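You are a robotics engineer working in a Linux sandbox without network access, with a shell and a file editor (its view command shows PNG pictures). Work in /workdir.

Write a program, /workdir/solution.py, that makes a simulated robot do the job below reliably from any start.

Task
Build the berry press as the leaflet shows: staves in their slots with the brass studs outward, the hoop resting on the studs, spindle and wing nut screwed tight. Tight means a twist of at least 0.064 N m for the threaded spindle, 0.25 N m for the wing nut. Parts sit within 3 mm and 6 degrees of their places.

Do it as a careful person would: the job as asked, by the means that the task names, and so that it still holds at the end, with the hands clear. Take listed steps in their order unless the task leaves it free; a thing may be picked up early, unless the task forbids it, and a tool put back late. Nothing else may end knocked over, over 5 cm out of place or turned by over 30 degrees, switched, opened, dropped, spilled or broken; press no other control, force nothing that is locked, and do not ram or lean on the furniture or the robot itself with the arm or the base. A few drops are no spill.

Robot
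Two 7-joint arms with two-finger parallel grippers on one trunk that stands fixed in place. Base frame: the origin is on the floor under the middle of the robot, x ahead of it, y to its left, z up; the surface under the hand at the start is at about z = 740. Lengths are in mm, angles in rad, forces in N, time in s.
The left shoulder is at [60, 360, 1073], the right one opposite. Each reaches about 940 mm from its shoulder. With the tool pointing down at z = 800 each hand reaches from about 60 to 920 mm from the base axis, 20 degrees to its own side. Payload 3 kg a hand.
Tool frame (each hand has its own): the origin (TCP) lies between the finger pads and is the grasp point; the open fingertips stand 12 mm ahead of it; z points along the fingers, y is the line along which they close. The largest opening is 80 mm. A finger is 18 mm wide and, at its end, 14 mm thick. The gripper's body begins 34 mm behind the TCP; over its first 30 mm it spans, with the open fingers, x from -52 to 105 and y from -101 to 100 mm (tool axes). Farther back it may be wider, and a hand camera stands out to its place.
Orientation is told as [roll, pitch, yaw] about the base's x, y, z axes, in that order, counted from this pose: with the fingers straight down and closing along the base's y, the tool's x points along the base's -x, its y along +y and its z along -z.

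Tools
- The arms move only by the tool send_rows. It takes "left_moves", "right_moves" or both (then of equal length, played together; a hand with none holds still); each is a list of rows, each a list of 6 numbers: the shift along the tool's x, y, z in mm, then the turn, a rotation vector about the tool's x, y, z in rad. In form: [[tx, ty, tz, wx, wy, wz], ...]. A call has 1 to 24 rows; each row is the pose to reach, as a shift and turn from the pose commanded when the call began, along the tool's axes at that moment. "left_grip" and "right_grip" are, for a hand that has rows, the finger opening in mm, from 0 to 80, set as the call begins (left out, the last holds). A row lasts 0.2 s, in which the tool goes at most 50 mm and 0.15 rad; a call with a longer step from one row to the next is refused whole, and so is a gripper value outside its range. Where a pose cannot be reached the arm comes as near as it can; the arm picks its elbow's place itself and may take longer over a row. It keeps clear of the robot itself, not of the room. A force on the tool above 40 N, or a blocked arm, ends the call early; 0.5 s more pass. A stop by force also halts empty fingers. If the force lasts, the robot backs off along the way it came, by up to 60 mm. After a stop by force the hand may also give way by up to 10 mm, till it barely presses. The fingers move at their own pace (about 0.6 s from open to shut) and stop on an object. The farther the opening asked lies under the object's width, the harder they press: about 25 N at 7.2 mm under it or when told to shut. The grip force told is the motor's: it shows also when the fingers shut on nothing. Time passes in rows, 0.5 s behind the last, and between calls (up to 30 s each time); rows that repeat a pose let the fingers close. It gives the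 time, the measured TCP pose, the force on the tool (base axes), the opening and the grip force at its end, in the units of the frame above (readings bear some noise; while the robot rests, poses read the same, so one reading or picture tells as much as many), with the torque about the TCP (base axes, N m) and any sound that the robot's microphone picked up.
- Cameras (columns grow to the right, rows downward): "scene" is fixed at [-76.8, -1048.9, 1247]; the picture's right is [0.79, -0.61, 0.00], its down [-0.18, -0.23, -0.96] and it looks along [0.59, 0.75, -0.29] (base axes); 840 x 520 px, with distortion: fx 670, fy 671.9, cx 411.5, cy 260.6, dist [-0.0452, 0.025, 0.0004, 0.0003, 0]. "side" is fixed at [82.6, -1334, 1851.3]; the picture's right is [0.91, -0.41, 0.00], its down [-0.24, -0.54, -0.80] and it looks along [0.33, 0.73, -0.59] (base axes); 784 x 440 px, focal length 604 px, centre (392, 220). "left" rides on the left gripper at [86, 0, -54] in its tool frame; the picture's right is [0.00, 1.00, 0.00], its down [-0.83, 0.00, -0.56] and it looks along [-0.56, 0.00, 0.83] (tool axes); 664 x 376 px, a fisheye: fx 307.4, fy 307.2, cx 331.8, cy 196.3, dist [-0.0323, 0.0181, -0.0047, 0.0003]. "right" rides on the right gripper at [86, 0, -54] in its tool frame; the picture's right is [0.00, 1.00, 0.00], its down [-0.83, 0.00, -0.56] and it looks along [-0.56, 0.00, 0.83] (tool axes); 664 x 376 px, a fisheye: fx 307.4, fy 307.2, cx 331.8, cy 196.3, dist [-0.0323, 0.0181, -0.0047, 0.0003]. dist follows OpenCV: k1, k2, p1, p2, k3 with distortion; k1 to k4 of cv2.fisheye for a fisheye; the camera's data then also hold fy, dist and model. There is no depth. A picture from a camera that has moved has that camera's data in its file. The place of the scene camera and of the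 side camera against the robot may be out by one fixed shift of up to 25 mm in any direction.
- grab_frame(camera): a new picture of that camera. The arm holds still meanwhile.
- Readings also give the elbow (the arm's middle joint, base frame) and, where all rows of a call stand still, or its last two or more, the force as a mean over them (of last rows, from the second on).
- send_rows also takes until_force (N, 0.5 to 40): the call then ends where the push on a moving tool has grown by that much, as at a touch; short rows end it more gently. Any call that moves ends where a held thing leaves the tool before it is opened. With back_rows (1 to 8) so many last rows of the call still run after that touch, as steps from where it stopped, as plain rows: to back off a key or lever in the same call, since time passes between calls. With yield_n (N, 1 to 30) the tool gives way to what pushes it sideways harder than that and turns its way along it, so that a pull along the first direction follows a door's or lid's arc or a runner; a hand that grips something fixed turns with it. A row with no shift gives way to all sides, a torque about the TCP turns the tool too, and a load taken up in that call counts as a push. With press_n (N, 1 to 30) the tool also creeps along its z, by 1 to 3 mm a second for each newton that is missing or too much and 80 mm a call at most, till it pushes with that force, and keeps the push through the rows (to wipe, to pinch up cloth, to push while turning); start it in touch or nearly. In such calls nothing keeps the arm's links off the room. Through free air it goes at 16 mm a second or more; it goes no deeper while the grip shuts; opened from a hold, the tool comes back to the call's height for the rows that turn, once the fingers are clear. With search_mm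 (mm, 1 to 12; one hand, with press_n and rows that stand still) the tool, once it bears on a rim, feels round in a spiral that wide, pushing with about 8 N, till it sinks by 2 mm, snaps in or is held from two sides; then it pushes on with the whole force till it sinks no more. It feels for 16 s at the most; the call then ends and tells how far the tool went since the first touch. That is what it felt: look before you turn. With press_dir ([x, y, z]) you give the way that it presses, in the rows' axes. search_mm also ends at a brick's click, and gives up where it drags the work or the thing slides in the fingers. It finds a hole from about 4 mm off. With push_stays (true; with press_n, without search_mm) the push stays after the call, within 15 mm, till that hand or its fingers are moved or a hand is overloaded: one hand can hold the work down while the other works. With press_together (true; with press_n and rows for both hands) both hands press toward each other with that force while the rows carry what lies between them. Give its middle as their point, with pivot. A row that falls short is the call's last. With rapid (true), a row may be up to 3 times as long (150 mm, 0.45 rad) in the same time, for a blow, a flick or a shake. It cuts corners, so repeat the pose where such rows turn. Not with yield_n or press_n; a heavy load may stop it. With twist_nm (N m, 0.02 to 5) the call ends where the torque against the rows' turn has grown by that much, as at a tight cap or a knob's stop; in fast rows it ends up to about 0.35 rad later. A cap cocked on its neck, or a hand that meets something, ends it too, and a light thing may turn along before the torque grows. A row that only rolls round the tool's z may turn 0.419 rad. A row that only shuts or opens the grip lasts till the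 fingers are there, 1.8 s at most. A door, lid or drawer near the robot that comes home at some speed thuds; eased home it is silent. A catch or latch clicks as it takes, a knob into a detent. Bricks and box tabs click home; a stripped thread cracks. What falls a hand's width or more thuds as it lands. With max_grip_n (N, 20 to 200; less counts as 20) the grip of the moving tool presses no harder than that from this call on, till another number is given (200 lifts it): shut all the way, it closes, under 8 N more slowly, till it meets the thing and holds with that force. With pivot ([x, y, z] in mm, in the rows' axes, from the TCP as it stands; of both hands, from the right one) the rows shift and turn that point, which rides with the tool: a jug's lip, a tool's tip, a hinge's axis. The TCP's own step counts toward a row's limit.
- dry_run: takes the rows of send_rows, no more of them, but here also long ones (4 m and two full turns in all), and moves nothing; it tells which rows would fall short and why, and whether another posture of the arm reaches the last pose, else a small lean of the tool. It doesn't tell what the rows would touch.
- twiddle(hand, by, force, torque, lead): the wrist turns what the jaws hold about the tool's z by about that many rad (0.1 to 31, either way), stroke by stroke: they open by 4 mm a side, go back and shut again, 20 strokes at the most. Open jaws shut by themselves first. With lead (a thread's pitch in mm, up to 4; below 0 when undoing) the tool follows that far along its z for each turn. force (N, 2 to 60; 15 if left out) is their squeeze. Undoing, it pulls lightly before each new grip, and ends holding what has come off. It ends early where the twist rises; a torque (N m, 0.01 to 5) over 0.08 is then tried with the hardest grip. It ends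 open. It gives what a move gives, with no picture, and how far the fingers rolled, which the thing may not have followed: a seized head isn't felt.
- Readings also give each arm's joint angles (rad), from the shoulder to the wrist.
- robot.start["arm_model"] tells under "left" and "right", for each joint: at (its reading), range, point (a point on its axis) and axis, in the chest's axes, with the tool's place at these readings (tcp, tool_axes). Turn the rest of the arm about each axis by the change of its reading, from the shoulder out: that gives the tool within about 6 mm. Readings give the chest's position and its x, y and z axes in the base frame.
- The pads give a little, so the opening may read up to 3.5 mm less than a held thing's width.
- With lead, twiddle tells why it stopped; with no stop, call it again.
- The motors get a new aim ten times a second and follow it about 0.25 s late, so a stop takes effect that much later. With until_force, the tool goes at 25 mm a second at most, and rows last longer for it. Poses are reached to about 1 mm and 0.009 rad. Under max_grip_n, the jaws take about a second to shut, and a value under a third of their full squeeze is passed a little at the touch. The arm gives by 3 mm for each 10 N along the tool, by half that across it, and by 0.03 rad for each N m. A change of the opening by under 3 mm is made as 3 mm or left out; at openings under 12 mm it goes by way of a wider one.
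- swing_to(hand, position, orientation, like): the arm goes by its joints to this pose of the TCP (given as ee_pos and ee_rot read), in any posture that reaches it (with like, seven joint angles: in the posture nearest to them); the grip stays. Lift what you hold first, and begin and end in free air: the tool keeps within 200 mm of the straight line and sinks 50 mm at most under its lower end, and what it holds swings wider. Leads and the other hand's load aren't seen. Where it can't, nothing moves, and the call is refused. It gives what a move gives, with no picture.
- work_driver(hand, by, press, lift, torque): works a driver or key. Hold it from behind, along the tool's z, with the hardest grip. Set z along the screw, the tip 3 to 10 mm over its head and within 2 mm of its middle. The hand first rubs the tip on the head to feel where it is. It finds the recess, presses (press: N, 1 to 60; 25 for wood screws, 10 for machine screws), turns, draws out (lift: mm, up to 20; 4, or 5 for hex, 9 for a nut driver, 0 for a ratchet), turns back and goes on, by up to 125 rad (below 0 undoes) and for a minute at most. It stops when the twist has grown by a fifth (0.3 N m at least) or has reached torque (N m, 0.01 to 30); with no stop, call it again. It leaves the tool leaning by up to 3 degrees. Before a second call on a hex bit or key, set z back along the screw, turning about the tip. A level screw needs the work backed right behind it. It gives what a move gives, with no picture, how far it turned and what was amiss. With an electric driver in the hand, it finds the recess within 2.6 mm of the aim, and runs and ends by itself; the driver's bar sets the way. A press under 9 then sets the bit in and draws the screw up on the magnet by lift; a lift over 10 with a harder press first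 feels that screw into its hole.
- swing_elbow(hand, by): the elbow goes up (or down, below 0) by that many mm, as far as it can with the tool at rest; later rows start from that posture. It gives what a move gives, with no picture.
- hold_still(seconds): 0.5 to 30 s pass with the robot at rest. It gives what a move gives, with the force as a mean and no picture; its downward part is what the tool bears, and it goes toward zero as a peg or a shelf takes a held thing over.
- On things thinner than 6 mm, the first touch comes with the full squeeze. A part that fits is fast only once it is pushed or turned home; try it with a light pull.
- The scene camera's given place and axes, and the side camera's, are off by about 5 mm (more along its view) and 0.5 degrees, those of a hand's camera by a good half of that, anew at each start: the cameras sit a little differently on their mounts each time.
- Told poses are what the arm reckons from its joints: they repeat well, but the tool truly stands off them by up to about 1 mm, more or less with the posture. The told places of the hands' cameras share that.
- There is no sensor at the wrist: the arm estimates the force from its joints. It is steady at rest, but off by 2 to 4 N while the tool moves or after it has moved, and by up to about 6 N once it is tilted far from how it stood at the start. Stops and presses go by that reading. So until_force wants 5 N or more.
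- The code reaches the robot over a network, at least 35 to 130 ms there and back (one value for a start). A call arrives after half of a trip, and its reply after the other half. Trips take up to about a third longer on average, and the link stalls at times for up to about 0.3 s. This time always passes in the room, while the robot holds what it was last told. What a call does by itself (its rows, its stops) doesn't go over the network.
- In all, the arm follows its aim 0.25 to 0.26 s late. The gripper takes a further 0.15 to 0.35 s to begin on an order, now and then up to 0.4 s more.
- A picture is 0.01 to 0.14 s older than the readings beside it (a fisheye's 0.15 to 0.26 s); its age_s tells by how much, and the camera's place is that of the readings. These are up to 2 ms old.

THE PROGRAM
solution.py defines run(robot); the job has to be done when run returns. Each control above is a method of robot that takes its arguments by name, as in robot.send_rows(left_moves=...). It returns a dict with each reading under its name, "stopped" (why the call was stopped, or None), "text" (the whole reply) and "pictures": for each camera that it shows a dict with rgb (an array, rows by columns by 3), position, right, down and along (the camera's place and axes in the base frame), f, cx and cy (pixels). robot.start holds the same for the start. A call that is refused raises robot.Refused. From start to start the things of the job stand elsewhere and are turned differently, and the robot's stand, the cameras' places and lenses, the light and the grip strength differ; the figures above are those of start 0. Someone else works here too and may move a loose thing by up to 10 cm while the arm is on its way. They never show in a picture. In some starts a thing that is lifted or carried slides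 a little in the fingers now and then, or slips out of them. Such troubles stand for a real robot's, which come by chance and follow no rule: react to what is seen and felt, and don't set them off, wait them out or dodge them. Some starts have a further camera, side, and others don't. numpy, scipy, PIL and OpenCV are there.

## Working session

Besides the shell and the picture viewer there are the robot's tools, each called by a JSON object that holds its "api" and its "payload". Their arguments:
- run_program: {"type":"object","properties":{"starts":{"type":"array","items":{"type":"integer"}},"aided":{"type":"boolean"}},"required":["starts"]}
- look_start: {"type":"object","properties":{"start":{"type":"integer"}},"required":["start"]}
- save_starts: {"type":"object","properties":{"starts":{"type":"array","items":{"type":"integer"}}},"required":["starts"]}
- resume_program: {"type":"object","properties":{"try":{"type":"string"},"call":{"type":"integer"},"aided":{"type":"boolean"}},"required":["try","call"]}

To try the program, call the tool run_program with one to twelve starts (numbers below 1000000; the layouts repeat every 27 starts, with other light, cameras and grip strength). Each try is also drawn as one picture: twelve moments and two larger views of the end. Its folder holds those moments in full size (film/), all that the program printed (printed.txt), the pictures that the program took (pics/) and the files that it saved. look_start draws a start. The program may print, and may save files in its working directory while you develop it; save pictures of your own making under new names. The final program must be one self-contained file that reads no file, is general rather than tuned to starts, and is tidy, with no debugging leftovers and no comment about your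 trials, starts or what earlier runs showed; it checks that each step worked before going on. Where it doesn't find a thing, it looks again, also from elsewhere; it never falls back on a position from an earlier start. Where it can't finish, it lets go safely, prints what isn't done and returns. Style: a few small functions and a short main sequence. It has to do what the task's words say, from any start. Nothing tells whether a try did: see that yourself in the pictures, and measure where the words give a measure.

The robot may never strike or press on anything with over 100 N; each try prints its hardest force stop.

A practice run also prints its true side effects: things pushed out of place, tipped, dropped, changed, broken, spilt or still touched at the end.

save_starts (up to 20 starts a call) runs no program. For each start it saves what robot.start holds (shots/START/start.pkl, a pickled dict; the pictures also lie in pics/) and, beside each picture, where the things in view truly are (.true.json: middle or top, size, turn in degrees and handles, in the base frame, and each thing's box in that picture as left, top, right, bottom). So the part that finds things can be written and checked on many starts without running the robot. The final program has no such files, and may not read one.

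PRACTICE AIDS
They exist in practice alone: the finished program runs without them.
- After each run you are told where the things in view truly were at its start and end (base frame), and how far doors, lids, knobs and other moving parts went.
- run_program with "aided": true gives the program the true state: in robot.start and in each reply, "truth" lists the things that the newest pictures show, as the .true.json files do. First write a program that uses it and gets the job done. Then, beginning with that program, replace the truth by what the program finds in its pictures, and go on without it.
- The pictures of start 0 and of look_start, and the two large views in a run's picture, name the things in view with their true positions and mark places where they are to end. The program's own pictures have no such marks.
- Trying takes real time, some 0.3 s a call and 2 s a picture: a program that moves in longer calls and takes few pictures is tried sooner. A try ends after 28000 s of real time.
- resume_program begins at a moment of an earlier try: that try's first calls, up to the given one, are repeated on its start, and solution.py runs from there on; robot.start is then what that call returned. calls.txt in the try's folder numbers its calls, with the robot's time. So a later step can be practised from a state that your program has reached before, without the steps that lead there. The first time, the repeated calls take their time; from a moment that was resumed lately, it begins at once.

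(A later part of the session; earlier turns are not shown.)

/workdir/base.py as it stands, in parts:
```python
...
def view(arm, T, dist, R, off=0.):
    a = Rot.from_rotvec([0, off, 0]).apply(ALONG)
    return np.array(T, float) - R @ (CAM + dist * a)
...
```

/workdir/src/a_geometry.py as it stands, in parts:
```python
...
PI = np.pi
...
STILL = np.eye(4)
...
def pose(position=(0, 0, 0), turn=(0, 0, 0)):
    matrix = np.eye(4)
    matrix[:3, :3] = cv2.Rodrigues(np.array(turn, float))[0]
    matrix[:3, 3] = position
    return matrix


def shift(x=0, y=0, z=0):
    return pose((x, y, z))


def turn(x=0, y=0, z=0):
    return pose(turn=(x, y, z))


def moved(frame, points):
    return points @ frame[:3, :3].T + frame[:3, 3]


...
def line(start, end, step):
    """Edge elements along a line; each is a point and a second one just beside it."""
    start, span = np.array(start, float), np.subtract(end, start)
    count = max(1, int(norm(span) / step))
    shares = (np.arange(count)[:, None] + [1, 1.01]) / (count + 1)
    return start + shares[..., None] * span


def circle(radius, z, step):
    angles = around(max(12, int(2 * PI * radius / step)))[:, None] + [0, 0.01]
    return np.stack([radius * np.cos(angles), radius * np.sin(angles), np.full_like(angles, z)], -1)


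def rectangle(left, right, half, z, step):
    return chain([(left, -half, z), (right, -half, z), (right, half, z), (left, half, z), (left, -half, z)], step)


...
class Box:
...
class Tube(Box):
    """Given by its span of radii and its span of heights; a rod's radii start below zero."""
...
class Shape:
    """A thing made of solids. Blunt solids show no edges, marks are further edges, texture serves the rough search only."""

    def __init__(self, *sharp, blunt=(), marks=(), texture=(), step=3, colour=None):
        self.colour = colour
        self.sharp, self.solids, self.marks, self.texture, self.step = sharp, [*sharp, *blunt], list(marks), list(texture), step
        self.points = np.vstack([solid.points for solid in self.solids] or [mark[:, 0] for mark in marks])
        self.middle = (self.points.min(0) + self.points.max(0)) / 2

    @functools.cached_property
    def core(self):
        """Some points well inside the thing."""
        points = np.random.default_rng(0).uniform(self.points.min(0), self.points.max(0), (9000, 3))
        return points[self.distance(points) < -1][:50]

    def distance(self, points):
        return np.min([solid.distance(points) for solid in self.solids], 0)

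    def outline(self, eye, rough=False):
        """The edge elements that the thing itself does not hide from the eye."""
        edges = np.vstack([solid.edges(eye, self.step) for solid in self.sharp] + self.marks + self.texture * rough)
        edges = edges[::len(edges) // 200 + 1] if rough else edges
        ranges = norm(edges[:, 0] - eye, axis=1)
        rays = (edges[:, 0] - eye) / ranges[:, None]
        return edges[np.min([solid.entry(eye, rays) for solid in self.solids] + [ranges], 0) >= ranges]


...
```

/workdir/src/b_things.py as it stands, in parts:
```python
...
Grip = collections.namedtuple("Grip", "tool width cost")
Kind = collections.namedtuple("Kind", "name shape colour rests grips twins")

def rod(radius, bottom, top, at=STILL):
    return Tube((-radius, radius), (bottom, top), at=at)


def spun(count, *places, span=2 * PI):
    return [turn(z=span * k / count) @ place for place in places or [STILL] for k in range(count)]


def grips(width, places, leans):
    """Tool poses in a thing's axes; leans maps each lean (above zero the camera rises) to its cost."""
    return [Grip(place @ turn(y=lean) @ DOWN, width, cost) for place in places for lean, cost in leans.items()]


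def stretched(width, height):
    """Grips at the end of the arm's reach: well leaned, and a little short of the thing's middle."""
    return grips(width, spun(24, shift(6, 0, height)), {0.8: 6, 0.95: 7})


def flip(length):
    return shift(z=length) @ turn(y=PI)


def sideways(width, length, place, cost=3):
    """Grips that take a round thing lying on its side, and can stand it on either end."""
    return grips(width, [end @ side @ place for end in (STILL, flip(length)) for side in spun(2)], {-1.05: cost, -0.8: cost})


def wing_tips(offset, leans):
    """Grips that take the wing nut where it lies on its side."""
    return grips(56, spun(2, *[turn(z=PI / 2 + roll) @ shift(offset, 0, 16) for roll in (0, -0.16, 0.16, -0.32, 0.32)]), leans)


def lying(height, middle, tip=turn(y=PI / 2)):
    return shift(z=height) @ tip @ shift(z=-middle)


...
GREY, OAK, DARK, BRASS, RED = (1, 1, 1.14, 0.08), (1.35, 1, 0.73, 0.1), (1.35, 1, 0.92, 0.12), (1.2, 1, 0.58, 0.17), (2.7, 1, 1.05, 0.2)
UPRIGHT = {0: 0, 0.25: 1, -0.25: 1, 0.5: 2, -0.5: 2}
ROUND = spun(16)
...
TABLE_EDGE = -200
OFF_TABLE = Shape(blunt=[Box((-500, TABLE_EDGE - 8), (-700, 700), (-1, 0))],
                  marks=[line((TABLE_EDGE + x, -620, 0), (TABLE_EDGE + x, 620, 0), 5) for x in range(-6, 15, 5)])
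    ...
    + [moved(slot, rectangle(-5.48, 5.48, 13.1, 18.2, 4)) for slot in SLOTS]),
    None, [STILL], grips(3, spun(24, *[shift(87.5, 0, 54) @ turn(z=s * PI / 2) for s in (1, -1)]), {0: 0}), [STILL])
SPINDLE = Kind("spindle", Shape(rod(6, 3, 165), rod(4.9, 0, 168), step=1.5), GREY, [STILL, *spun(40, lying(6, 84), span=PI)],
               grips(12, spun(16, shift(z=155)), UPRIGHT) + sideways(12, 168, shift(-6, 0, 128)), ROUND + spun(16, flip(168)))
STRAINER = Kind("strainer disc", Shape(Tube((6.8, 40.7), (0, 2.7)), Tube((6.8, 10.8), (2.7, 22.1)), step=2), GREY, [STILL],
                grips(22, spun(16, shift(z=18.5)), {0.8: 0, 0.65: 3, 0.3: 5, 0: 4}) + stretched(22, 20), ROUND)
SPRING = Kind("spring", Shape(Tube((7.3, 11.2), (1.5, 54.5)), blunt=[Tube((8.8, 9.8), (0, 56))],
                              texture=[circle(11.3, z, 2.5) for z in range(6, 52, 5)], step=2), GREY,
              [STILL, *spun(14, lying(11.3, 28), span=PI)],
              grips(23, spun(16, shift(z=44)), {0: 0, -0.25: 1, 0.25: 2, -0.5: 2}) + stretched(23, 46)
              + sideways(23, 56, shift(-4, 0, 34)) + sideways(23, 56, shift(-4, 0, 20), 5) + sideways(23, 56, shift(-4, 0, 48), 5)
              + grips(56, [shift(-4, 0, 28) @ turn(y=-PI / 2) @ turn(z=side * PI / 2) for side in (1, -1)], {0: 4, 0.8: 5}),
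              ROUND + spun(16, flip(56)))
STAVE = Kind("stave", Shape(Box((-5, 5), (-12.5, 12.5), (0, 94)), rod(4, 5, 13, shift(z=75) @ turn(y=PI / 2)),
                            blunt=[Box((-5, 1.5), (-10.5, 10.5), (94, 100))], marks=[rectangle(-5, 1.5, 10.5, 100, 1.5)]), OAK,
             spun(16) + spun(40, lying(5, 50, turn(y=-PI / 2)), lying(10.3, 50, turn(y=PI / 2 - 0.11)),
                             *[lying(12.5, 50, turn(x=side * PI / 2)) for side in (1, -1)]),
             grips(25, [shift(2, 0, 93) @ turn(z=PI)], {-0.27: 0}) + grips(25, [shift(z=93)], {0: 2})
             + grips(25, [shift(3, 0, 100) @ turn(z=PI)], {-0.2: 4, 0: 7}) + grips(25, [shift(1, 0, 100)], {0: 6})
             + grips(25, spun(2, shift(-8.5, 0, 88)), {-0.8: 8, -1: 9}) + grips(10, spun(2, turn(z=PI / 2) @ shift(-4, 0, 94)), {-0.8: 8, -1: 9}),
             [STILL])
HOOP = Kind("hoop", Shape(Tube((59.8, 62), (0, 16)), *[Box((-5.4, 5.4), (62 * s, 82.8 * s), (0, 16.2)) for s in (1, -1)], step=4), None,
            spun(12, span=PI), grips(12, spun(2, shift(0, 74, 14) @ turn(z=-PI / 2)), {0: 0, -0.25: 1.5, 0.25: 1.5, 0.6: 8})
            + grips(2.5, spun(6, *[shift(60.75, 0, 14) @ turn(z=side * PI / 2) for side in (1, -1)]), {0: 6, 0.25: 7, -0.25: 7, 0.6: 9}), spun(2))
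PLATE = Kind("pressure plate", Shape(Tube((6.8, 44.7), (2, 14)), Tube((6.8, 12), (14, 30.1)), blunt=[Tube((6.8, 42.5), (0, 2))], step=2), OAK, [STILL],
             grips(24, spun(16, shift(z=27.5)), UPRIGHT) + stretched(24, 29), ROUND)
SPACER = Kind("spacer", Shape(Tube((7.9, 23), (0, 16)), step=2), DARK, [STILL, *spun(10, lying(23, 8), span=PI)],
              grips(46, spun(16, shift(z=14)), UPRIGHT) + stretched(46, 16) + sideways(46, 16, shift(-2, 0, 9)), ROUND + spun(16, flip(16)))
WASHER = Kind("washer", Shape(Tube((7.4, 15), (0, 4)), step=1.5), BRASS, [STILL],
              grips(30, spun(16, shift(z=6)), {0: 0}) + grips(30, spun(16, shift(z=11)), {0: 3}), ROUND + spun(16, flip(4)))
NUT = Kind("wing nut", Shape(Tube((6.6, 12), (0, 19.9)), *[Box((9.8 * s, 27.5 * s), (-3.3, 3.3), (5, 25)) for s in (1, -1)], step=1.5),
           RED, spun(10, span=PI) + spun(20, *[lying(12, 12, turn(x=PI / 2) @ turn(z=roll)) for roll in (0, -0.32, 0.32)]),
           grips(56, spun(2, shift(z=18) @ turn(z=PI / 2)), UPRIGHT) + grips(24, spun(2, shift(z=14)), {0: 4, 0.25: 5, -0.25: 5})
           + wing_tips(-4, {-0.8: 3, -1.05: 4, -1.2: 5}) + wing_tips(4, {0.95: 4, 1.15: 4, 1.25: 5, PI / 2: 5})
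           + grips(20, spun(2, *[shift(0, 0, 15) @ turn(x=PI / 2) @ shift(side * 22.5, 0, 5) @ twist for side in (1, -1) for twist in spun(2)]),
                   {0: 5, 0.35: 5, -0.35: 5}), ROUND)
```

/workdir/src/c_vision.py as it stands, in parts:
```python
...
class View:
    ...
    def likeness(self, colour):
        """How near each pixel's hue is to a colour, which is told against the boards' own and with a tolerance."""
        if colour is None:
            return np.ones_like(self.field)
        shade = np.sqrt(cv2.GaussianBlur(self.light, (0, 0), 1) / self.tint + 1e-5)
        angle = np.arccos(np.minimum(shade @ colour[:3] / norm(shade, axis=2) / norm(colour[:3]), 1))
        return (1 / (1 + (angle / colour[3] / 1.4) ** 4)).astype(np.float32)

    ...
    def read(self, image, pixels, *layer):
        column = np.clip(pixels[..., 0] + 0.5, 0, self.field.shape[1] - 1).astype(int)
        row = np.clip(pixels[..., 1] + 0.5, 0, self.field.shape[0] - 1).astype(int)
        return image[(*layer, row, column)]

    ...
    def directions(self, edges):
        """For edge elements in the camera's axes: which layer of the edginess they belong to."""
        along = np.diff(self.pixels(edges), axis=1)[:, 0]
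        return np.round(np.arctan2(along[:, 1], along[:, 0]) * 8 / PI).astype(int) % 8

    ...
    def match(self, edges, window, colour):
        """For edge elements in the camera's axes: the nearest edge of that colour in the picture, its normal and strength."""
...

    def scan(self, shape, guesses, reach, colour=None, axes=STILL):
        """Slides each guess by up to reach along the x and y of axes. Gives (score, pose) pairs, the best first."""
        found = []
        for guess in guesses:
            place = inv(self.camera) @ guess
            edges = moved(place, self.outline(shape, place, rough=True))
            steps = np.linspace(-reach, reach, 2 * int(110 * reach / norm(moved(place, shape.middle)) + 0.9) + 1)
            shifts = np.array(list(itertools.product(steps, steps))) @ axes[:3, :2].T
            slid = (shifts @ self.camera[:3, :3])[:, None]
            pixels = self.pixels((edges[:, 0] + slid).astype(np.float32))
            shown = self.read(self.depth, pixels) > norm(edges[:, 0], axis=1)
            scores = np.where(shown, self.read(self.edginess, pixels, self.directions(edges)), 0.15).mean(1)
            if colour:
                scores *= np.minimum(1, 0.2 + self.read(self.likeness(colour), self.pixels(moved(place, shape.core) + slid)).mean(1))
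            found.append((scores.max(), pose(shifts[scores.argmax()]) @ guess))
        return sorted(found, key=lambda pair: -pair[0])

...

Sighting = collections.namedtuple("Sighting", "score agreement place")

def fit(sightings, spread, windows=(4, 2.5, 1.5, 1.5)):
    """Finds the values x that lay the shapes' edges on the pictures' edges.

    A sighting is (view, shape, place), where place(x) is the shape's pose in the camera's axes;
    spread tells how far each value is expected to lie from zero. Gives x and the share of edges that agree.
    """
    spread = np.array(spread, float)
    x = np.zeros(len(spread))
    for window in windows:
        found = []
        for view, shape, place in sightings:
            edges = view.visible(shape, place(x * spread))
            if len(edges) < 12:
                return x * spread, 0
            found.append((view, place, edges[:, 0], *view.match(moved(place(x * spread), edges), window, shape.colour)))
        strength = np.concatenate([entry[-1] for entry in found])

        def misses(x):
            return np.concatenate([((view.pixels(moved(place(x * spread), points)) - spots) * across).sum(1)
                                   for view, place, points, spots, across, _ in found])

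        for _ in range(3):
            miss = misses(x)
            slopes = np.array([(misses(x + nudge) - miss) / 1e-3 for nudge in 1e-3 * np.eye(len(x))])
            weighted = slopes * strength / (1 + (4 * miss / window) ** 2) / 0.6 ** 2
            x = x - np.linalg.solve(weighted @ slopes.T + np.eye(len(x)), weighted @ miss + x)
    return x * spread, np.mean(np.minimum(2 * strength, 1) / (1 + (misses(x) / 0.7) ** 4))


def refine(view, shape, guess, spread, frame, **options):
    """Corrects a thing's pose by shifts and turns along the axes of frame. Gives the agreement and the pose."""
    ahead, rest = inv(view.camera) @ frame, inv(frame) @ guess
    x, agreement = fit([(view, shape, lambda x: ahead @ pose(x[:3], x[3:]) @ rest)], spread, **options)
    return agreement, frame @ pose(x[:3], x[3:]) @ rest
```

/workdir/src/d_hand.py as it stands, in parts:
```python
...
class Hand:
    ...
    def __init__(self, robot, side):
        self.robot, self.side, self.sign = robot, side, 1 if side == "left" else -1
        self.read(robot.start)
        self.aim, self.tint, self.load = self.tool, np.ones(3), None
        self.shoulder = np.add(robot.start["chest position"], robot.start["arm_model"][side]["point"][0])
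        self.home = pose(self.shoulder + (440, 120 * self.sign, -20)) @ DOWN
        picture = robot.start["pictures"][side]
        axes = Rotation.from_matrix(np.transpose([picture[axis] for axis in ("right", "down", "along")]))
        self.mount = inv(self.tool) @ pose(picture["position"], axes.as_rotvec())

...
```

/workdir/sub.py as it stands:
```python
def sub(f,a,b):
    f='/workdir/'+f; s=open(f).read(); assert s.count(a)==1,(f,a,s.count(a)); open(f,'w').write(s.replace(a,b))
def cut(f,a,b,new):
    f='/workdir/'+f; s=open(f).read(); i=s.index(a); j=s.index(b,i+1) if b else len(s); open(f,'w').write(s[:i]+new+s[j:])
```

```bash
cd /workdir && cp -r src src_035 && python3 - <<'E'
from sub import *
A,B,C,D,E_,F,G=['src/'+f+'.py' for f in 'a_geometry b_things c_vision d_hand e_scene f_plan g_work'.split()]
sub(A,'''def moved(frame, points):''','''def about(point, rotation):
    return pose(point, rotation) @ pose(-point)


def moved(frame, points):''')
sub(A,'''    """A thing made of solids. Blunt solids show no edges, marks are further edges, texture serves the rough search only."""

    def __init__(self, *sharp, blunt=(), marks=(), texture=(), step=3, colour=None):
        self.colour = colour
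        self.sharp, self.solids, self.marks, self.texture, self.step = sharp, [*sharp, *blunt], list(marks), list(texture), step
''','''    """A thing made of solids. Blunt solids show no edges, marks are further edges, texture serves the rough search only."""

    def __init__(self, *sharp, blunt=(), marks=(), texture=(), step=3, colour=None):
        self.sharp, self.solids, self.marks, self.texture = sharp, [*sharp, *blunt], list(marks), list(texture)
        self.step, self.colour = step, colour
''')
# kinds
sub(B,'"name shape colour rests grips twins"','"name shape rests grips twins"')
cut(B,'def sideways(','def wing_tips','''def sideways(width, length, place, leans):
    """Grips that take a thing lying on its side, from either side and near either end."""
    return grips(width, [end @ side @ place for end in (STILL, flip(length)) for side in spun(2)], leans)


''')
cut(B,'OFF_TABLE = ','RACK = ','''TABLE_FRONT = Shape(marks=[line((TABLE_EDGE, -620, 0), (TABLE_EDGE, 620, 0), 4)])
OFF_TABLE = Shape(blunt=[Box((-500, TABLE_EDGE - 28), (-700, 700), (-1, 0)), Box((235, 500), (-250, 420), (-1, 0))])
''')
cut(B,'    None, [STILL], grips(3,',None,'''    [STILL], grips(3, spun(24, *[shift(87.5, 0, 54) @ turn(z=s * PI / 2) for s in (1, -1)]), {0: 0}), [STILL])
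SPINDLE = Kind(
    "spindle", Shape(rod(6, 3, 165), rod(4.9, 0, 168), step=1.5, colour=GREY), [STILL, *spun(40, lying(6, 84), span=PI)],
    grips(12, spun(16, shift(z=155)), UPRIGHT) + sideways(12, 168, shift(-6, 0, 128), {-1.05: 3, -0.8: 3})
    + sideways(12, 168, shift(-2, 0, 150), {-0.8: 6, -0.5: 6}) + sideways(12, 168, shift(-6, 0, 100), {-1.2: 9, -PI / 2: 9}),
    ROUND + spun(16, flip(168)))
STRAINER = Kind(
    "strainer disc", Shape(Tube((6.8, 40.7), (0, 2.7)), Tube((6.8, 10.8), (2.7, 22.1)), step=2, colour=GREY), [STILL],
    grips(22, spun(16, shift(z=18.5)), {0.8: 0, 0.65: 3, 0.3: 5, 0: 4}) + stretched(22, 20), ROUND)
SPRING = Kind(
    "spring", Shape(Tube((7.3, 11.2), (1.5, 54.5)), blunt=[Tube((8.8, 9.8), (0, 56))],
                    texture=[circle(11.3, z, 2.5) for z in range(6, 52, 5)], step=2, colour=GREY),
    [STILL, *spun(14, lying(11.3, 28), span=PI)],
    grips(23, spun(16, shift(z=44)), {0: 0, -0.25: 1, 0.25: 2, -0.5: 2}) + stretched(23, 46)
    + [grip for z, cost in ((34, 3), (20, 5), (48, 5)) for grip in sideways(23, 56, shift(-4, 0, z), {-1.05: cost, -0.8: cost})]
    + grips(56, [shift(-4, 0, 28) @ turn(y=-PI / 2) @ turn(z=side * PI / 2) for side in (1, -1)], {0: 4, 0.8: 5}),
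    ROUND + spun(16, flip(56)))
STAVE = Kind(
    "stave", Shape(Box((-5, 5), (-12.5, 12.5), (0, 94)), rod(4, 5, 13, shift(z=75) @ turn(y=PI / 2)),
                   blunt=[Box((-5, 1.5), (-10.5, 10.5), (94, 100))], marks=[rectangle(-5, 1.5, 10.5, 100, 1.5)], colour=OAK),
    spun(16) + spun(40, lying(5, 50, turn(y=-PI / 2)), lying(10.3, 50, turn(y=PI / 2 - 0.11)),
                    *[lying(12.5, 50, turn(x=side * PI / 2)) for side in (1, -1)]),
    grips(25, [shift(2, 0, 93) @ turn(z=PI)], {-0.27: 0}) + grips(25, [shift(3, 0, 100) @ turn(z=PI)], {-0.2: 4, 0: 7})
    + [grip for width, end, middle in ((25, shift(-8.5, 0, 88), shift(-7, 0, 50)),
                                       (10, turn(z=PI / 2) @ shift(-4, 0, 94), turn(z=PI / 2) @ shift(-4, 0, 50)))
       for grip in sideways(width, 100, end, {-0.45: 12, -0.8: 11, -1: 12}) + sideways(width, 100, middle, {-1.2: 14, -PI / 2: 14})],
    [STILL])
HOOP = Kind(
    "hoop", Shape(Tube((59.8, 62), (0, 16)), *[Box((-5.4, 5.4), (62 * s, 82.8 * s), (0, 16.2)) for s in (1, -1)], step=4),
    spun(12, span=PI),
    grips(12, spun(2, shift(0, 74, 14) @ turn(z=-PI / 2)), {0: 0, -0.25: 1.5, 0.25: 1.5, 0.6: 8})
    + grips(2.5, spun(6, *[shift(60.75, 0, 14) @ turn(z=side * PI / 2) for side in (1, -1)]), {0: 6, 0.25: 7, -0.25: 7, 0.6: 9}),
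    spun(2))
PLATE = Kind(
    "pressure plate", Shape(Tube((6.8, 44.7), (2, 14)), Tube((6.8, 12), (14, 30.1)), blunt=[Tube((6.8, 42.5), (0, 2))], step=2, colour=OAK),
    [STILL], grips(24, spun(16, shift(z=27.5)), UPRIGHT) + stretched(24, 29), ROUND)
SPACER = Kind(
    "spacer", Shape(Tube((7.9, 23), (0, 16)), step=2, colour=DARK), [STILL, *spun(10, lying(23, 8), span=PI)],
    grips(46, spun(16, shift(z=14)), UPRIGHT) + stretched(46, 16) + sideways(46, 16, shift(-2, 0, 9), {-1.05: 3, -0.8: 3}),
    ROUND + spun(16, flip(16)))
WASHER = Kind(
    "washer", Shape(Tube((7.4, 15), (0, 4)), step=1.5, colour=BRASS), [STILL],
    grips(30, spun(16, shift(z=6)), {0: 0}) + grips(30, spun(16, shift(z=11)), {0: 3}), ROUND + spun(16, flip(4)))
NUT = Kind(
    "wing nut", Shape(Tube((6.6, 12), (0, 19.9)), *[Box((9.8 * s, 27.5 * s), (-3.3, 3.3), (5, 25)) for s in (1, -1)], step=1.5, colour=RED),
    spun(10, span=PI) + spun(20, *[lying(12, 12, turn(x=PI / 2) @ turn(z=roll)) for roll in (0, -0.32, 0.32)]),
    grips(56, spun(2, shift(z=18) @ turn(z=PI / 2)), UPRIGHT) + grips(24, spun(2, shift(z=14)), {0: 4, 0.25: 5, -0.25: 5})
    + wing_tips(-4, {-0.8: 3, -1.05: 4, -1.2: 5}) + wing_tips(4, {0.95: 4, 1.15: 4, 1.25: 5, PI / 2: 5})
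    + grips(20, spun(2, *[shift(0, 0, 15) @ turn(x=PI / 2) @ shift(side * 22.5, 0, 5) @ twist for side in (1, -1) for twist in spun(2)]),
            {0: 5, 0.35: 5, -0.35: 5}),
    ROUND)


''')
# vision
cut(C,'    def scan(self','Sighting = ','''    def rate(self, shape, guess, shifts):
        """How well the picture shows a thing at the guess, slid by each of the shifts."""
        place = inv(self.camera) @ guess
        edges = moved(place, self.outline(shape, place, rough=True))
        slid = (shifts @ self.camera[:3, :3])[:, None]
        pixels = self.pixels((edges[:, 0] + slid).astype(np.float32))
        shown = self.read(self.depth, pixels) > norm(edges[:, 0], axis=1)
        scores = np.where(shown, self.read(self.edginess, pixels, self.directions(edges)), 0.15).mean(1)
        if shape.colour:
            inside = self.pixels((moved(place, shape.core) + slid).astype(np.float32))
            scores *= np.minimum(1, 0.2 + self.read(self.likeness(shape.colour), inside).mean(1))
        return scores

    def scan(self, shape, guesses, reach, axes=STILL):
        """Slides each guess by up to reach along the x and y of axes. Gives (score, pose) pairs, the best first."""
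        found = []
        for guess in guesses:
            steps = np.linspace(-reach, reach, 2 * int(110 * reach / norm(moved(guess, shape.middle) - self.camera[:3, 3]) + 0.9) + 1)
            shifts = np.stack(np.meshgrid(steps, steps), -1).reshape(-1, 2) @ axes[:3, :2].T
            scores = self.rate(shape, guess, shifts)
            found.append((scores.max(), pose(shifts[scores.argmax()]) @ guess))
        return sorted(found, key=lambda pair: -pair[0])

    def settle(self, shape, guesses, reach, spread, axes=STILL):
        """Finds a thing near one of the guesses; spread tells how far it may shift and turn along the axes."""
        score, guess = self.scan(shape, guesses, reach, axes)[0]
        return Sighting(score, *refine([self], shape, guess, spread, axes))


''')
sub(C,'''            if len(edges) < 12:
                return x * spread, 0
            found.append((view, place, edges[:, 0], *view.match(moved(place(x * spread), edges), window, shape.colour)))
''','''            if len(edges) >= 12:
                found.append((view, place, edges[:, 0], *view.match(moved(place(x * spread), edges), window, shape.colour)))
        if not found:
            return x * spread, 0
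''')
cut(C,'def refine(',None,'''def refine(views, shape, guess, spread, axes=STILL, **options):
    """Corrects a thing's pose by shifts along the axes and turns about its middle. Gives the agreement and the pose."""
    frame = axes.copy()
    frame[:3, 3] = moved(guess, shape.middle)
    rest = inv(frame) @ guess
    x, agreement = fit([(view, shape, lambda x, ahead=inv(view.camera) @ frame: ahead @ pose(x[:3], x[3:]) @ rest) for view in views],
                       spread, **options)
    return agreement, frame @ pose(x[:3], x[3:]) @ rest


''')
sub(D,'(440, 120 * self.sign, -20)','(340, 190 * self.sign, 0)')
E
grep -n "settle\|refine(\|\.scan(\|colour" src/e_scene.py src/f_plan.py src/g_work.py | cut -c1-170
```

```text
src/e_scene.py:71:        likely = cv2.dilate(view.likeness(kind.colour) * (view.depth == view.field.max()), np.ones((90, 90))) * (view.field > 0)
src/e_scene.py:74:        guesses = view.scan(kind.shape, [spot @ rest for spot in spots for rest in kind.rests], 32, kind.colour)[:5]
src/e_scene.py:88:        level = view.settle(kind, wobbles(kind, self.flat(kind, guess), 0), reach, LEVEL)
src/e_scene.py:91:        tipped = view.settle(kind, [guess] + [self.grounded(view, kind, place) for place in wobbles(kind, guess)], reach, LOOSE)
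src/e_scene.py:104:            seen = view.settle(kind, [thing.place], 12, LEVEL)
src/e_scene.py:177:        guess = view.scan(shape, [view.tool @ shift(z=z) for z in range(-16, 17)], 16, axes=view.tool)[0][1]
src/e_scene.py:178:        agreement, place = refine(view, shape, guess, (3, 3, 3, 0.005, 0.005, 0.005), view.camera)
src/e_scene.py:186:        """Finds the two boards, and measures their colour as this hand's camera shows it."""
src/e_scene.py:192:            guess = view.scan(BENCH, guesses, 50)[0][1]
src/e_scene.py:193:            agreement, place = refine(view, BENCH, guess, (5, 5, 3, 0, 0, 0.03), guess, windows=(8, 5, 3, 2, 1.5))
src/e_scene.py:206:            middle = view.scan(PAN.shape, guesses, 30)[0][1]
src/e_scene.py:207:            seen = view.settle(PAN, [middle @ twist for twist in spun(12, span=PI / 5)], 4, LEVEL)
src/g_work.py:41:        tries = [view.settle(kind, [place], 0, (0.4, 0.7, 0.3, 0.005, 0.005, 0.01), axes),
src/g_work.py:42:                 view.settle(kind, [shift(z=-z) @ place for z in range(2, 16)], 0, (0.5, 1, 0.3, 0.005, 0.005, 0.015), axes),
src/g_work.py:43:                 view.settle(kind, [view.tool @ turn(y=angle) @ hold for angle in np.arange(-0.6, 0.61, 0.03)], 12,
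src/g_work.py:143:        seen = view.behind(scene.besides(thing)).settle(thing.kind, targets, 0, (0.7, 0.7, 1.5, 0.02, 0.02, 0.04))
```

```bash
cd /workdir && wc -l src/*.py && cat src/a_geometry.py src/b_things.py
```

```text
  163 src/a_geometry.py
  139 src/b_things.py
  191 src/c_vision.py
  113 src/d_hand.py
  229 src/e_scene.py
   99 src/f_plan.py
  295 src/g_work.py
 1229 total
"""Builds the berry press. Lengths are in mm, angles in rad; a pose is a 4 x 4 matrix."""
import collections
import functools
import itertools

import cv2
import numpy as np
from numpy.linalg import inv, norm
from scipy.spatial.transform import Rotation

PI = np.pi
AFAR = np.array([0, 1000, 0])
STILL = np.eye(4)
DOWN = np.diag([-1.0, 1, -1, 1])


# ---------------------------------------------------------------- poses and solids

def pose(position=(0, 0, 0), turn=(0, 0, 0)):
    matrix = np.eye(4)
    matrix[:3, :3] = cv2.Rodrigues(np.array(turn, float))[0]
    matrix[:3, 3] = position
    return matrix


def shift(x=0, y=0, z=0):
    return pose((x, y, z))


def turn(x=0, y=0, z=0):
    return pose(turn=(x, y, z))


def about(point, rotation):
    return pose(point, rotation) @ pose(-point)


def moved(frame, points):
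    return points @ frame[:3, :3].T + frame[:3, 3]


def unit(vector):
    return vector / (norm(vector) + 1e-9)


def as_row(step):
    return np.r_[step[:3, 3], Rotation.from_matrix(step[:3, :3]).as_rotvec()]


def differ(first, second, distance, angle):
    step = as_row(inv(first) @ second)
    return norm(step[:3]) > distance or norm(step[3:]) > angle


def around(count):
    return np.arange(count) * 2 * PI / count


def line(start, end, step):
    """Edge elements along a line; each is a point and a second one just beside it."""
    start, span = np.array(start, float), np.subtract(end, start)
    count = max(1, int(norm(span) / step))
    shares = (np.arange(count)[:, None] + [1, 1.01]) / (count + 1)
    return start + shares[..., None] * span


def circle(radius, z, step):
    angles = around(max(12, int(2 * PI * radius / step)))[:, None] + [0, 0.01]
    return np.stack([radius * np.cos(angles), radius * np.sin(angles), np.full_like(angles, z)], -1)


def rectangle(left, right, half, z, step):
    return chain([(left, -half, z), (right, -half, z), (right, half, z), (left, half, z), (left, -half, z)], step)


def chain(corners, step):
    return np.vstack([line(a, b, step) for a, b in zip(corners, corners[1:])])


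class Box:
    def __init__(self, *spans, at=STILL):
        self.spans, self.at, self.back = np.sort(np.array(spans, float)), at, inv(at)
        self.points = self.edges(AFAR, 5)[:, 0]

    def own_axes(self, points):
        return points

    def distance(self, points):
        """Signed distance of points from the surface."""
        local = self.own_axes(moved(self.back, points))
        beyond = np.maximum(self.spans[:, 0] - local, local - self.spans[:, 1])
        return norm(np.maximum(beyond, 0), axis=-1) + np.minimum(beyond.max(-1), 0)

    def crossing(self, start, rays, spans):
        near, far = np.sort([(bound - start) / (rays + 1e-9) for bound in spans.T], 0)
        return near.max(-1), far.min(-1)

    def entry(self, eye, rays):
        """How far from the eye each ray gets in under the surface; infinite where it passes by."""
        near, far = self.crossing(moved(self.back, eye), rays @ self.at[:3, :3], self.spans + (0.25, -0.25))
        return np.where((near < far) & (near > 0), near, np.inf)

    def edges(self, eye, step):
        pairs = itertools.combinations(itertools.product(*self.spans), 2)
        return moved(self.at, np.vstack([line(a, b, step) for a, b in pairs if np.not_equal(a, b).sum() == 1]))


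class Tube(Box):
    """Given by its span of radii and its span of heights; a rod's radii start below zero."""

    def own_axes(self, points):
        return np.stack([np.hypot(points[..., 0], points[..., 1]), points[..., 2]], -1)

    def crossing(self, start, rays, spans):
        near, far = super().crossing(start[2:], rays[..., 2:], spans[1:])
        pace = norm(rays[..., :2], axis=-1) + 1e-9
        nearest = -rays[..., :2] @ start[:2] / pace
        hole, wall = [np.sqrt(np.maximum(max(r, 0) ** 2 - start[:2] @ start[:2] + nearest ** 2, 0)) for r in spans[0]]
        near = np.maximum(near, (nearest - wall) / pace)
        return np.where(abs(near * pace - nearest) < hole, (nearest + hole) / pace, near), np.minimum(far, (nearest + wall) / pace)

    def edges(self, eye, step):
        radii, heights = self.spans
        x, y, _ = moved(self.back, eye)
        grazing = np.arccos(min(1, radii[1] / np.hypot(x, y)))
        side = line((radii[1], 0, heights[0]), (radii[1], 0, heights[1]), max(step, np.ptp(heights) / 20))
        sides = [moved(turn(z=np.arctan2(y, x) + angle), side) for angle in (grazing, -grazing)]
        return moved(self.at, np.vstack([circle(r, z, step) for r in radii if r > 0 for z in heights] + sides))


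class Shape:
    """A thing made of solids. Blunt solids show no edges, marks are further edges, texture serves the rough search only."""

    def __init__(self, *sharp, blunt=(), marks=(), texture=(), step=3, colour=None):
        self.sharp, self.solids, self.marks, self.texture = sharp, [*sharp, *blunt], list(marks), list(texture)
        self.step, self.colour = step, colour
        self.points = np.vstack([solid.points for solid in self.solids] or [mark[:, 0] for mark in marks])
        self.middle = (self.points.min(0) + self.points.max(0)) / 2

    def core(self):
        """Some points well inside the thing."""
        points = np.random.default_rng(0).uniform(self.points.min(0), self.points.max(0), (9000, 3))
        return points[self.distance(points) < -1][:50]

    def distance(self, points):
        return np.min([solid.distance(points) for solid in self.solids], 0)

    def outline(self, eye, rough=False):
        """The edge elements that the thing itself does not hide from the eye."""
        edges = np.vstack([solid.edges(eye, self.step) for solid in self.sharp] + self.marks + self.texture * rough)
        edges = edges[::len(edges) // 200 + 1] if rough else edges
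        ranges = norm(edges[:, 0] - eye, axis=1)
        rays = (edges[:, 0] - eye) / ranges[:, None]
        return edges[np.min([solid.entry(eye, rays) for solid in self.solids] + [ranges], 0) >= ranges]


def gap(shape, place, obstacles):
    """The least distance between a shape and any of the (shape, pose) pairs."""
    return min([min(other.distance(moved(inv(at) @ place, shape.points)).min(),
                    shape.distance(moved(inv(place) @ at, other.points)).min()) for other, at in obstacles] + [100])


# ---------------------------------------------------------------- the kit and the gripper

Grip = collections.namedtuple("Grip", "tool width cost")
Kind = collections.namedtuple("Kind", "name shape rests grips twins")


def rod(radius, bottom, top, at=STILL):
    return Tube((-radius, radius), (bottom, top), at=at)


def spun(count, *places, span=2 * PI):
    return [turn(z=span * k / count) @ place for place in places or [STILL] for k in range(count)]


def grips(width, places, leans):
    """Tool poses in a thing's axes; leans maps each lean (above zero the camera rises) to its cost."""
    return [Grip(place @ turn(y=lean) @ DOWN, width, cost) for place in places for lean, cost in leans.items()]


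def stretched(width, height):
    """Grips at the end of the arm's reach: well leaned, and a little short of the thing's middle."""
    return grips(width, spun(24, shift(6, 0, height)), {0.8: 6, 0.95: 7})


def flip(length):
    return shift(z=length) @ turn(y=PI)


def sideways(width, length, place, leans):
    """Grips that take a thing lying on its side, from either side and near either end."""
    return grips(width, [end @ side @ place for end in (STILL, flip(length)) for side in spun(2)], leans)


def wing_tips(offset, leans):
    """Grips that take the wing nut where it lies on its side."""
    return grips(56, spun(2, *[turn(z=PI / 2 + roll) @ shift(offset, 0, 16) for roll in (0, -0.16, 0.16, -0.32, 0.32)]), leans)


def lying(height, middle, tip=turn(y=PI / 2)):
    return shift(z=height) @ tip @ shift(z=-middle)


def both_sides(opening):
    return [np.diag([1, side, 1, 1]) @ shift(y=opening / 2) for side in (1, -1)]


@functools.cache
def fingers(opening):
    blocks = ((-9, 9), (0, 14), (-7, 11)), ((-10, 10), (5, 18), (-16, -6)), ((-11, 11), (5, 27), (-40, -16))
    return Shape(blunt=[Box(*spans, at=side) for spans in blocks for side in both_sides(opening)])


@functools.cache
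def gripper(opening):
    return Shape(blunt=[*fingers(opening).solids, Box((-22, 22), (-103, 103), (-60, -34)), Box((-32, 32), (-103, 103), (-105, -60)),
                        Box((-52, -22), (-22, 22), (-84, -44)), Box((72, 112), (-16, 16), (-85, -45)),
                        Box((30, 75), (-8, 8), (-105, -68)), rod(48, -260, -105)])


def pads(opening):
    rims = [(8.8, 2, 9.23), (8.85, 9.54, 9.23), (9.7, 9.25, -5.37)], [(7.7, 9.03, -5.6), (-6.65, 7.47, -7.25), (-6.9, 2, -7)]
    return Shape(marks=[moved(shift(y=0.27) @ side, chain(rim, 1.1)) for rim in rims for side in both_sides(opening)])


GREY, OAK, DARK, BRASS, RED = (1, 1, 1.14, 0.08), (1.35, 1, 0.73, 0.1), (1.35, 1, 0.92, 0.12), (1.2, 1, 0.58, 0.17), (2.7, 1, 1.05, 0.2)
UPRIGHT = {0: 0, 0.25: 1, -0.25: 1, 0.5: 2, -0.5: 2}
ROUND = spun(16)

BENCH = Shape(*[Box((-149, 149), (126 * s, 404 * s), (0, 10)) for s in (1, -1)],
              *[Box((x - 16, x + 16), (135, 395), (10, 20)) for x in (-120, -60)],
              Tube((7.5, 16), (10, 34), at=shift(105, -360)), rod(5, 10, 24, shift(12, -365)),
              Box((-124, -61), (-372, -354), (10, 19.3)), step=6)
TABLE_AND_LEAFLET = Shape(blunt=[Box((-400, 400), (-700, 700), (-50, 0)),
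                                 Box((0, 80), (-160, 330), (0, 300), at=shift(245) @ turn(y=0.35))])
TABLE_EDGE = -200
TABLE_FRONT = Shape(marks=[line((TABLE_EDGE, -620, 0), (TABLE_EDGE, 620, 0), 4)])
OFF_TABLE = Shape(blunt=[Box((-500, TABLE_EDGE - 28), (-700, 700), (-1, 0)), Box((235, 500), (-250, 420), (-1, 0))])
RACK = [shift(x, y, 10) @ turn(z=PI) for x in (-121, -61) for y in range(161, 370, 52)]
SOCKET = shift(105, -360, 10)

SLOTS = spun(10, turn(z=PI / 10) @ shift(51.17, 0, 34))
SPOUT = rod(6, 0, 30, shift(86, 0, 33) @ turn(y=PI / 2 + 0.2))
PAN = Kind("pan", Shape(
    blunt=[Tube((82.2, 86), (20, 54)), Tube((41.7, 62.1), (20, 52.2)), rod(86, 20, 33.4), rod(68, 0, 20), SPOUT],
    marks=[circle(r, z, 5) for r, z in ((86, 54), (82.2, 54), (62.1, 52.2), (41.7, 52.2), (6.6, 33.4))]
    + [moved(slot, rectangle(-5.48, 5.48, 13.1, 18.2, 4)) for slot in SLOTS]),
    [STILL], grips(3, spun(24, *[shift(87.5, 0, 54) @ turn(z=s * PI / 2) for s in (1, -1)]), {0: 0}), [STILL])
SPINDLE = Kind(
    "spindle", Shape(rod(6, 3, 165), rod(4.9, 0, 168), step=1.5, colour=GREY), [STILL, *spun(40, lying(6, 84), span=PI)],
    grips(12, spun(16, shift(z=155)), UPRIGHT) + sideways(12, 168, shift(-6, 0, 128), {-1.05: 3, -0.8: 3})
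    + sideways(12, 168, shift(-2, 0, 150), {-0.8: 6, -0.5: 6}) + sideways(12, 168, shift(-6, 0, 100), {-1.2: 9, -PI / 2: 9}),
    ROUND + spun(16, flip(168)))
STRAINER = Kind(
    "strainer disc", Shape(Tube((6.8, 40.7), (0, 2.7)), Tube((6.8, 10.8), (2.7, 22.1)), step=2, colour=GREY), [STILL],
    grips(22, spun(16, shift(z=18.5)), {0.8: 0, 0.65: 3, 0.3: 5, 0: 4}) + stretched(22, 20), ROUND)
SPRING = Kind(
    "spring", Shape(Tube((7.3, 11.2), (1.5, 54.5)), blunt=[Tube((8.8, 9.8), (0, 56))],
                    texture=[circle(11.3, z, 2.5) for z in range(6, 52, 5)], step=2, colour=GREY),
    [STILL, *spun(14, lying(11.3, 28), span=PI)],
    grips(23, spun(16, shift(z=44)), {0: 0, -0.25: 1, 0.25: 2, -0.5: 2}) + stretched(23, 46)
    + [grip for z, cost in ((34, 3), (20, 5), (48, 5)) for grip in sideways(23, 56, shift(-4, 0, z), {-1.05: cost, -0.8: cost})]
    + grips(56, [shift(-4, 0, 28) @ turn(y=-PI / 2) @ turn(z=side * PI / 2) for side in (1, -1)], {0: 4, 0.8: 5}),
    ROUND + spun(16, flip(56)))
STAVE = Kind(
    "stave", Shape(Box((-5, 5), (-12.5, 12.5), (0, 94)), rod(4, 5, 13, shift(z=75) @ turn(y=PI / 2)),
                   blunt=[Box((-5, 1.5), (-10.5, 10.5), (94, 100))], marks=[rectangle(-5, 1.5, 10.5, 100, 1.5)], colour=OAK),
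    spun(16) + spun(40, lying(5, 50, turn(y=-PI / 2)), lying(10.3, 50, turn(y=PI / 2 - 0.11)),
                    *[lying(12.5, 50, turn(x=side * PI / 2)) for side in (1, -1)]),
    grips(25, [shift(2, 0, 93) @ turn(z=PI)], {-0.27: 0}) + grips(25, [shift(3, 0, 100) @ turn(z=PI)], {-0.2: 4, 0: 7})
    + [grip for width, end, middle in ((25, shift(-8.5, 0, 88), shift(-7, 0, 50)),
                                       (10, turn(z=PI / 2) @ shift(-4, 0, 94), turn(z=PI / 2) @ shift(-4, 0, 50)))
       for grip in sideways(width, 100, end, {-0.45: 12, -0.8: 11, -1: 12}) + sideways(width, 100, middle, {-1.2: 14, -PI / 2: 14})],
    [STILL])
HOOP = Kind(
    "hoop", Shape(Tube((59.8, 62), (0, 16)), *[Box((-5.4, 5.4), (62 * s, 82.8 * s), (0, 16.2)) for s in (1, -1)], step=4),
    spun(12, span=PI),
    grips(12, spun(2, shift(0, 74, 14) @ turn(z=-PI / 2)), {0: 0, -0.25: 1.5, 0.25: 1.5, 0.6: 8})
    + grips(2.5, spun(6, *[shift(60.75, 0, 14) @ turn(z=side * PI / 2) for side in (1, -1)]), {0: 6, 0.25: 7, -0.25: 7, 0.6: 9}),
    spun(2))
PLATE = Kind(
    "pressure plate", Shape(Tube((6.8, 44.7), (2, 14)), Tube((6.8, 12), (14, 30.1)), blunt=[Tube((6.8, 42.5), (0, 2))], step=2, colour=OAK),
    [STILL], grips(24, spun(16, shift(z=27.5)), UPRIGHT) + stretched(24, 29), ROUND)
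SPACER = Kind(
    "spacer", Shape(Tube((7.9, 23), (0, 16)), step=2, colour=DARK), [STILL, *spun(10, lying(23, 8), span=PI)],
    grips(46, spun(16, shift(z=14)), UPRIGHT) + stretched(46, 16) + sideways(46, 16, shift(-2, 0, 9), {-1.05: 3, -0.8: 3}),
    ROUND + spun(16, flip(16)))
WASHER = Kind(
    "washer", Shape(Tube((7.4, 15), (0, 4)), step=1.5, colour=BRASS), [STILL],
    grips(30, spun(16, shift(z=6)), {0: 0}) + grips(30, spun(16, shift(z=11)), {0: 3}), ROUND + spun(16, flip(4)))
NUT = Kind(
    "wing nut", Shape(Tube((6.6, 12), (0, 19.9)), *[Box((9.8 * s, 27.5 * s), (-3.3, 3.3), (5, 25)) for s in (1, -1)], step=1.5, colour=RED),
    spun(10, span=PI) + spun(20, *[lying(12, 12, turn(x=PI / 2) @ turn(z=roll)) for roll in (0, -0.32, 0.32)]),
    grips(56, spun(2, shift(z=18) @ turn(z=PI / 2)), UPRIGHT) + grips(24, spun(2, shift(z=14)), {0: 4, 0.25: 5, -0.25: 5})
    + wing_tips(-4, {-0.8: 3, -1.05: 4, -1.2: 5}) + wing_tips(4, {0.95: 4, 1.15: 4, 1.25: 5, PI / 2: 5})
    + grips(20, spun(2, *[shift(0, 0, 15) @ turn(x=PI / 2) @ shift(side * 22.5, 0, 5) @ twist for side in (1, -1) for twist in spun(2)]),
            {0: 5, 0.35: 5, -0.35: 5}),
    ROUND)
```

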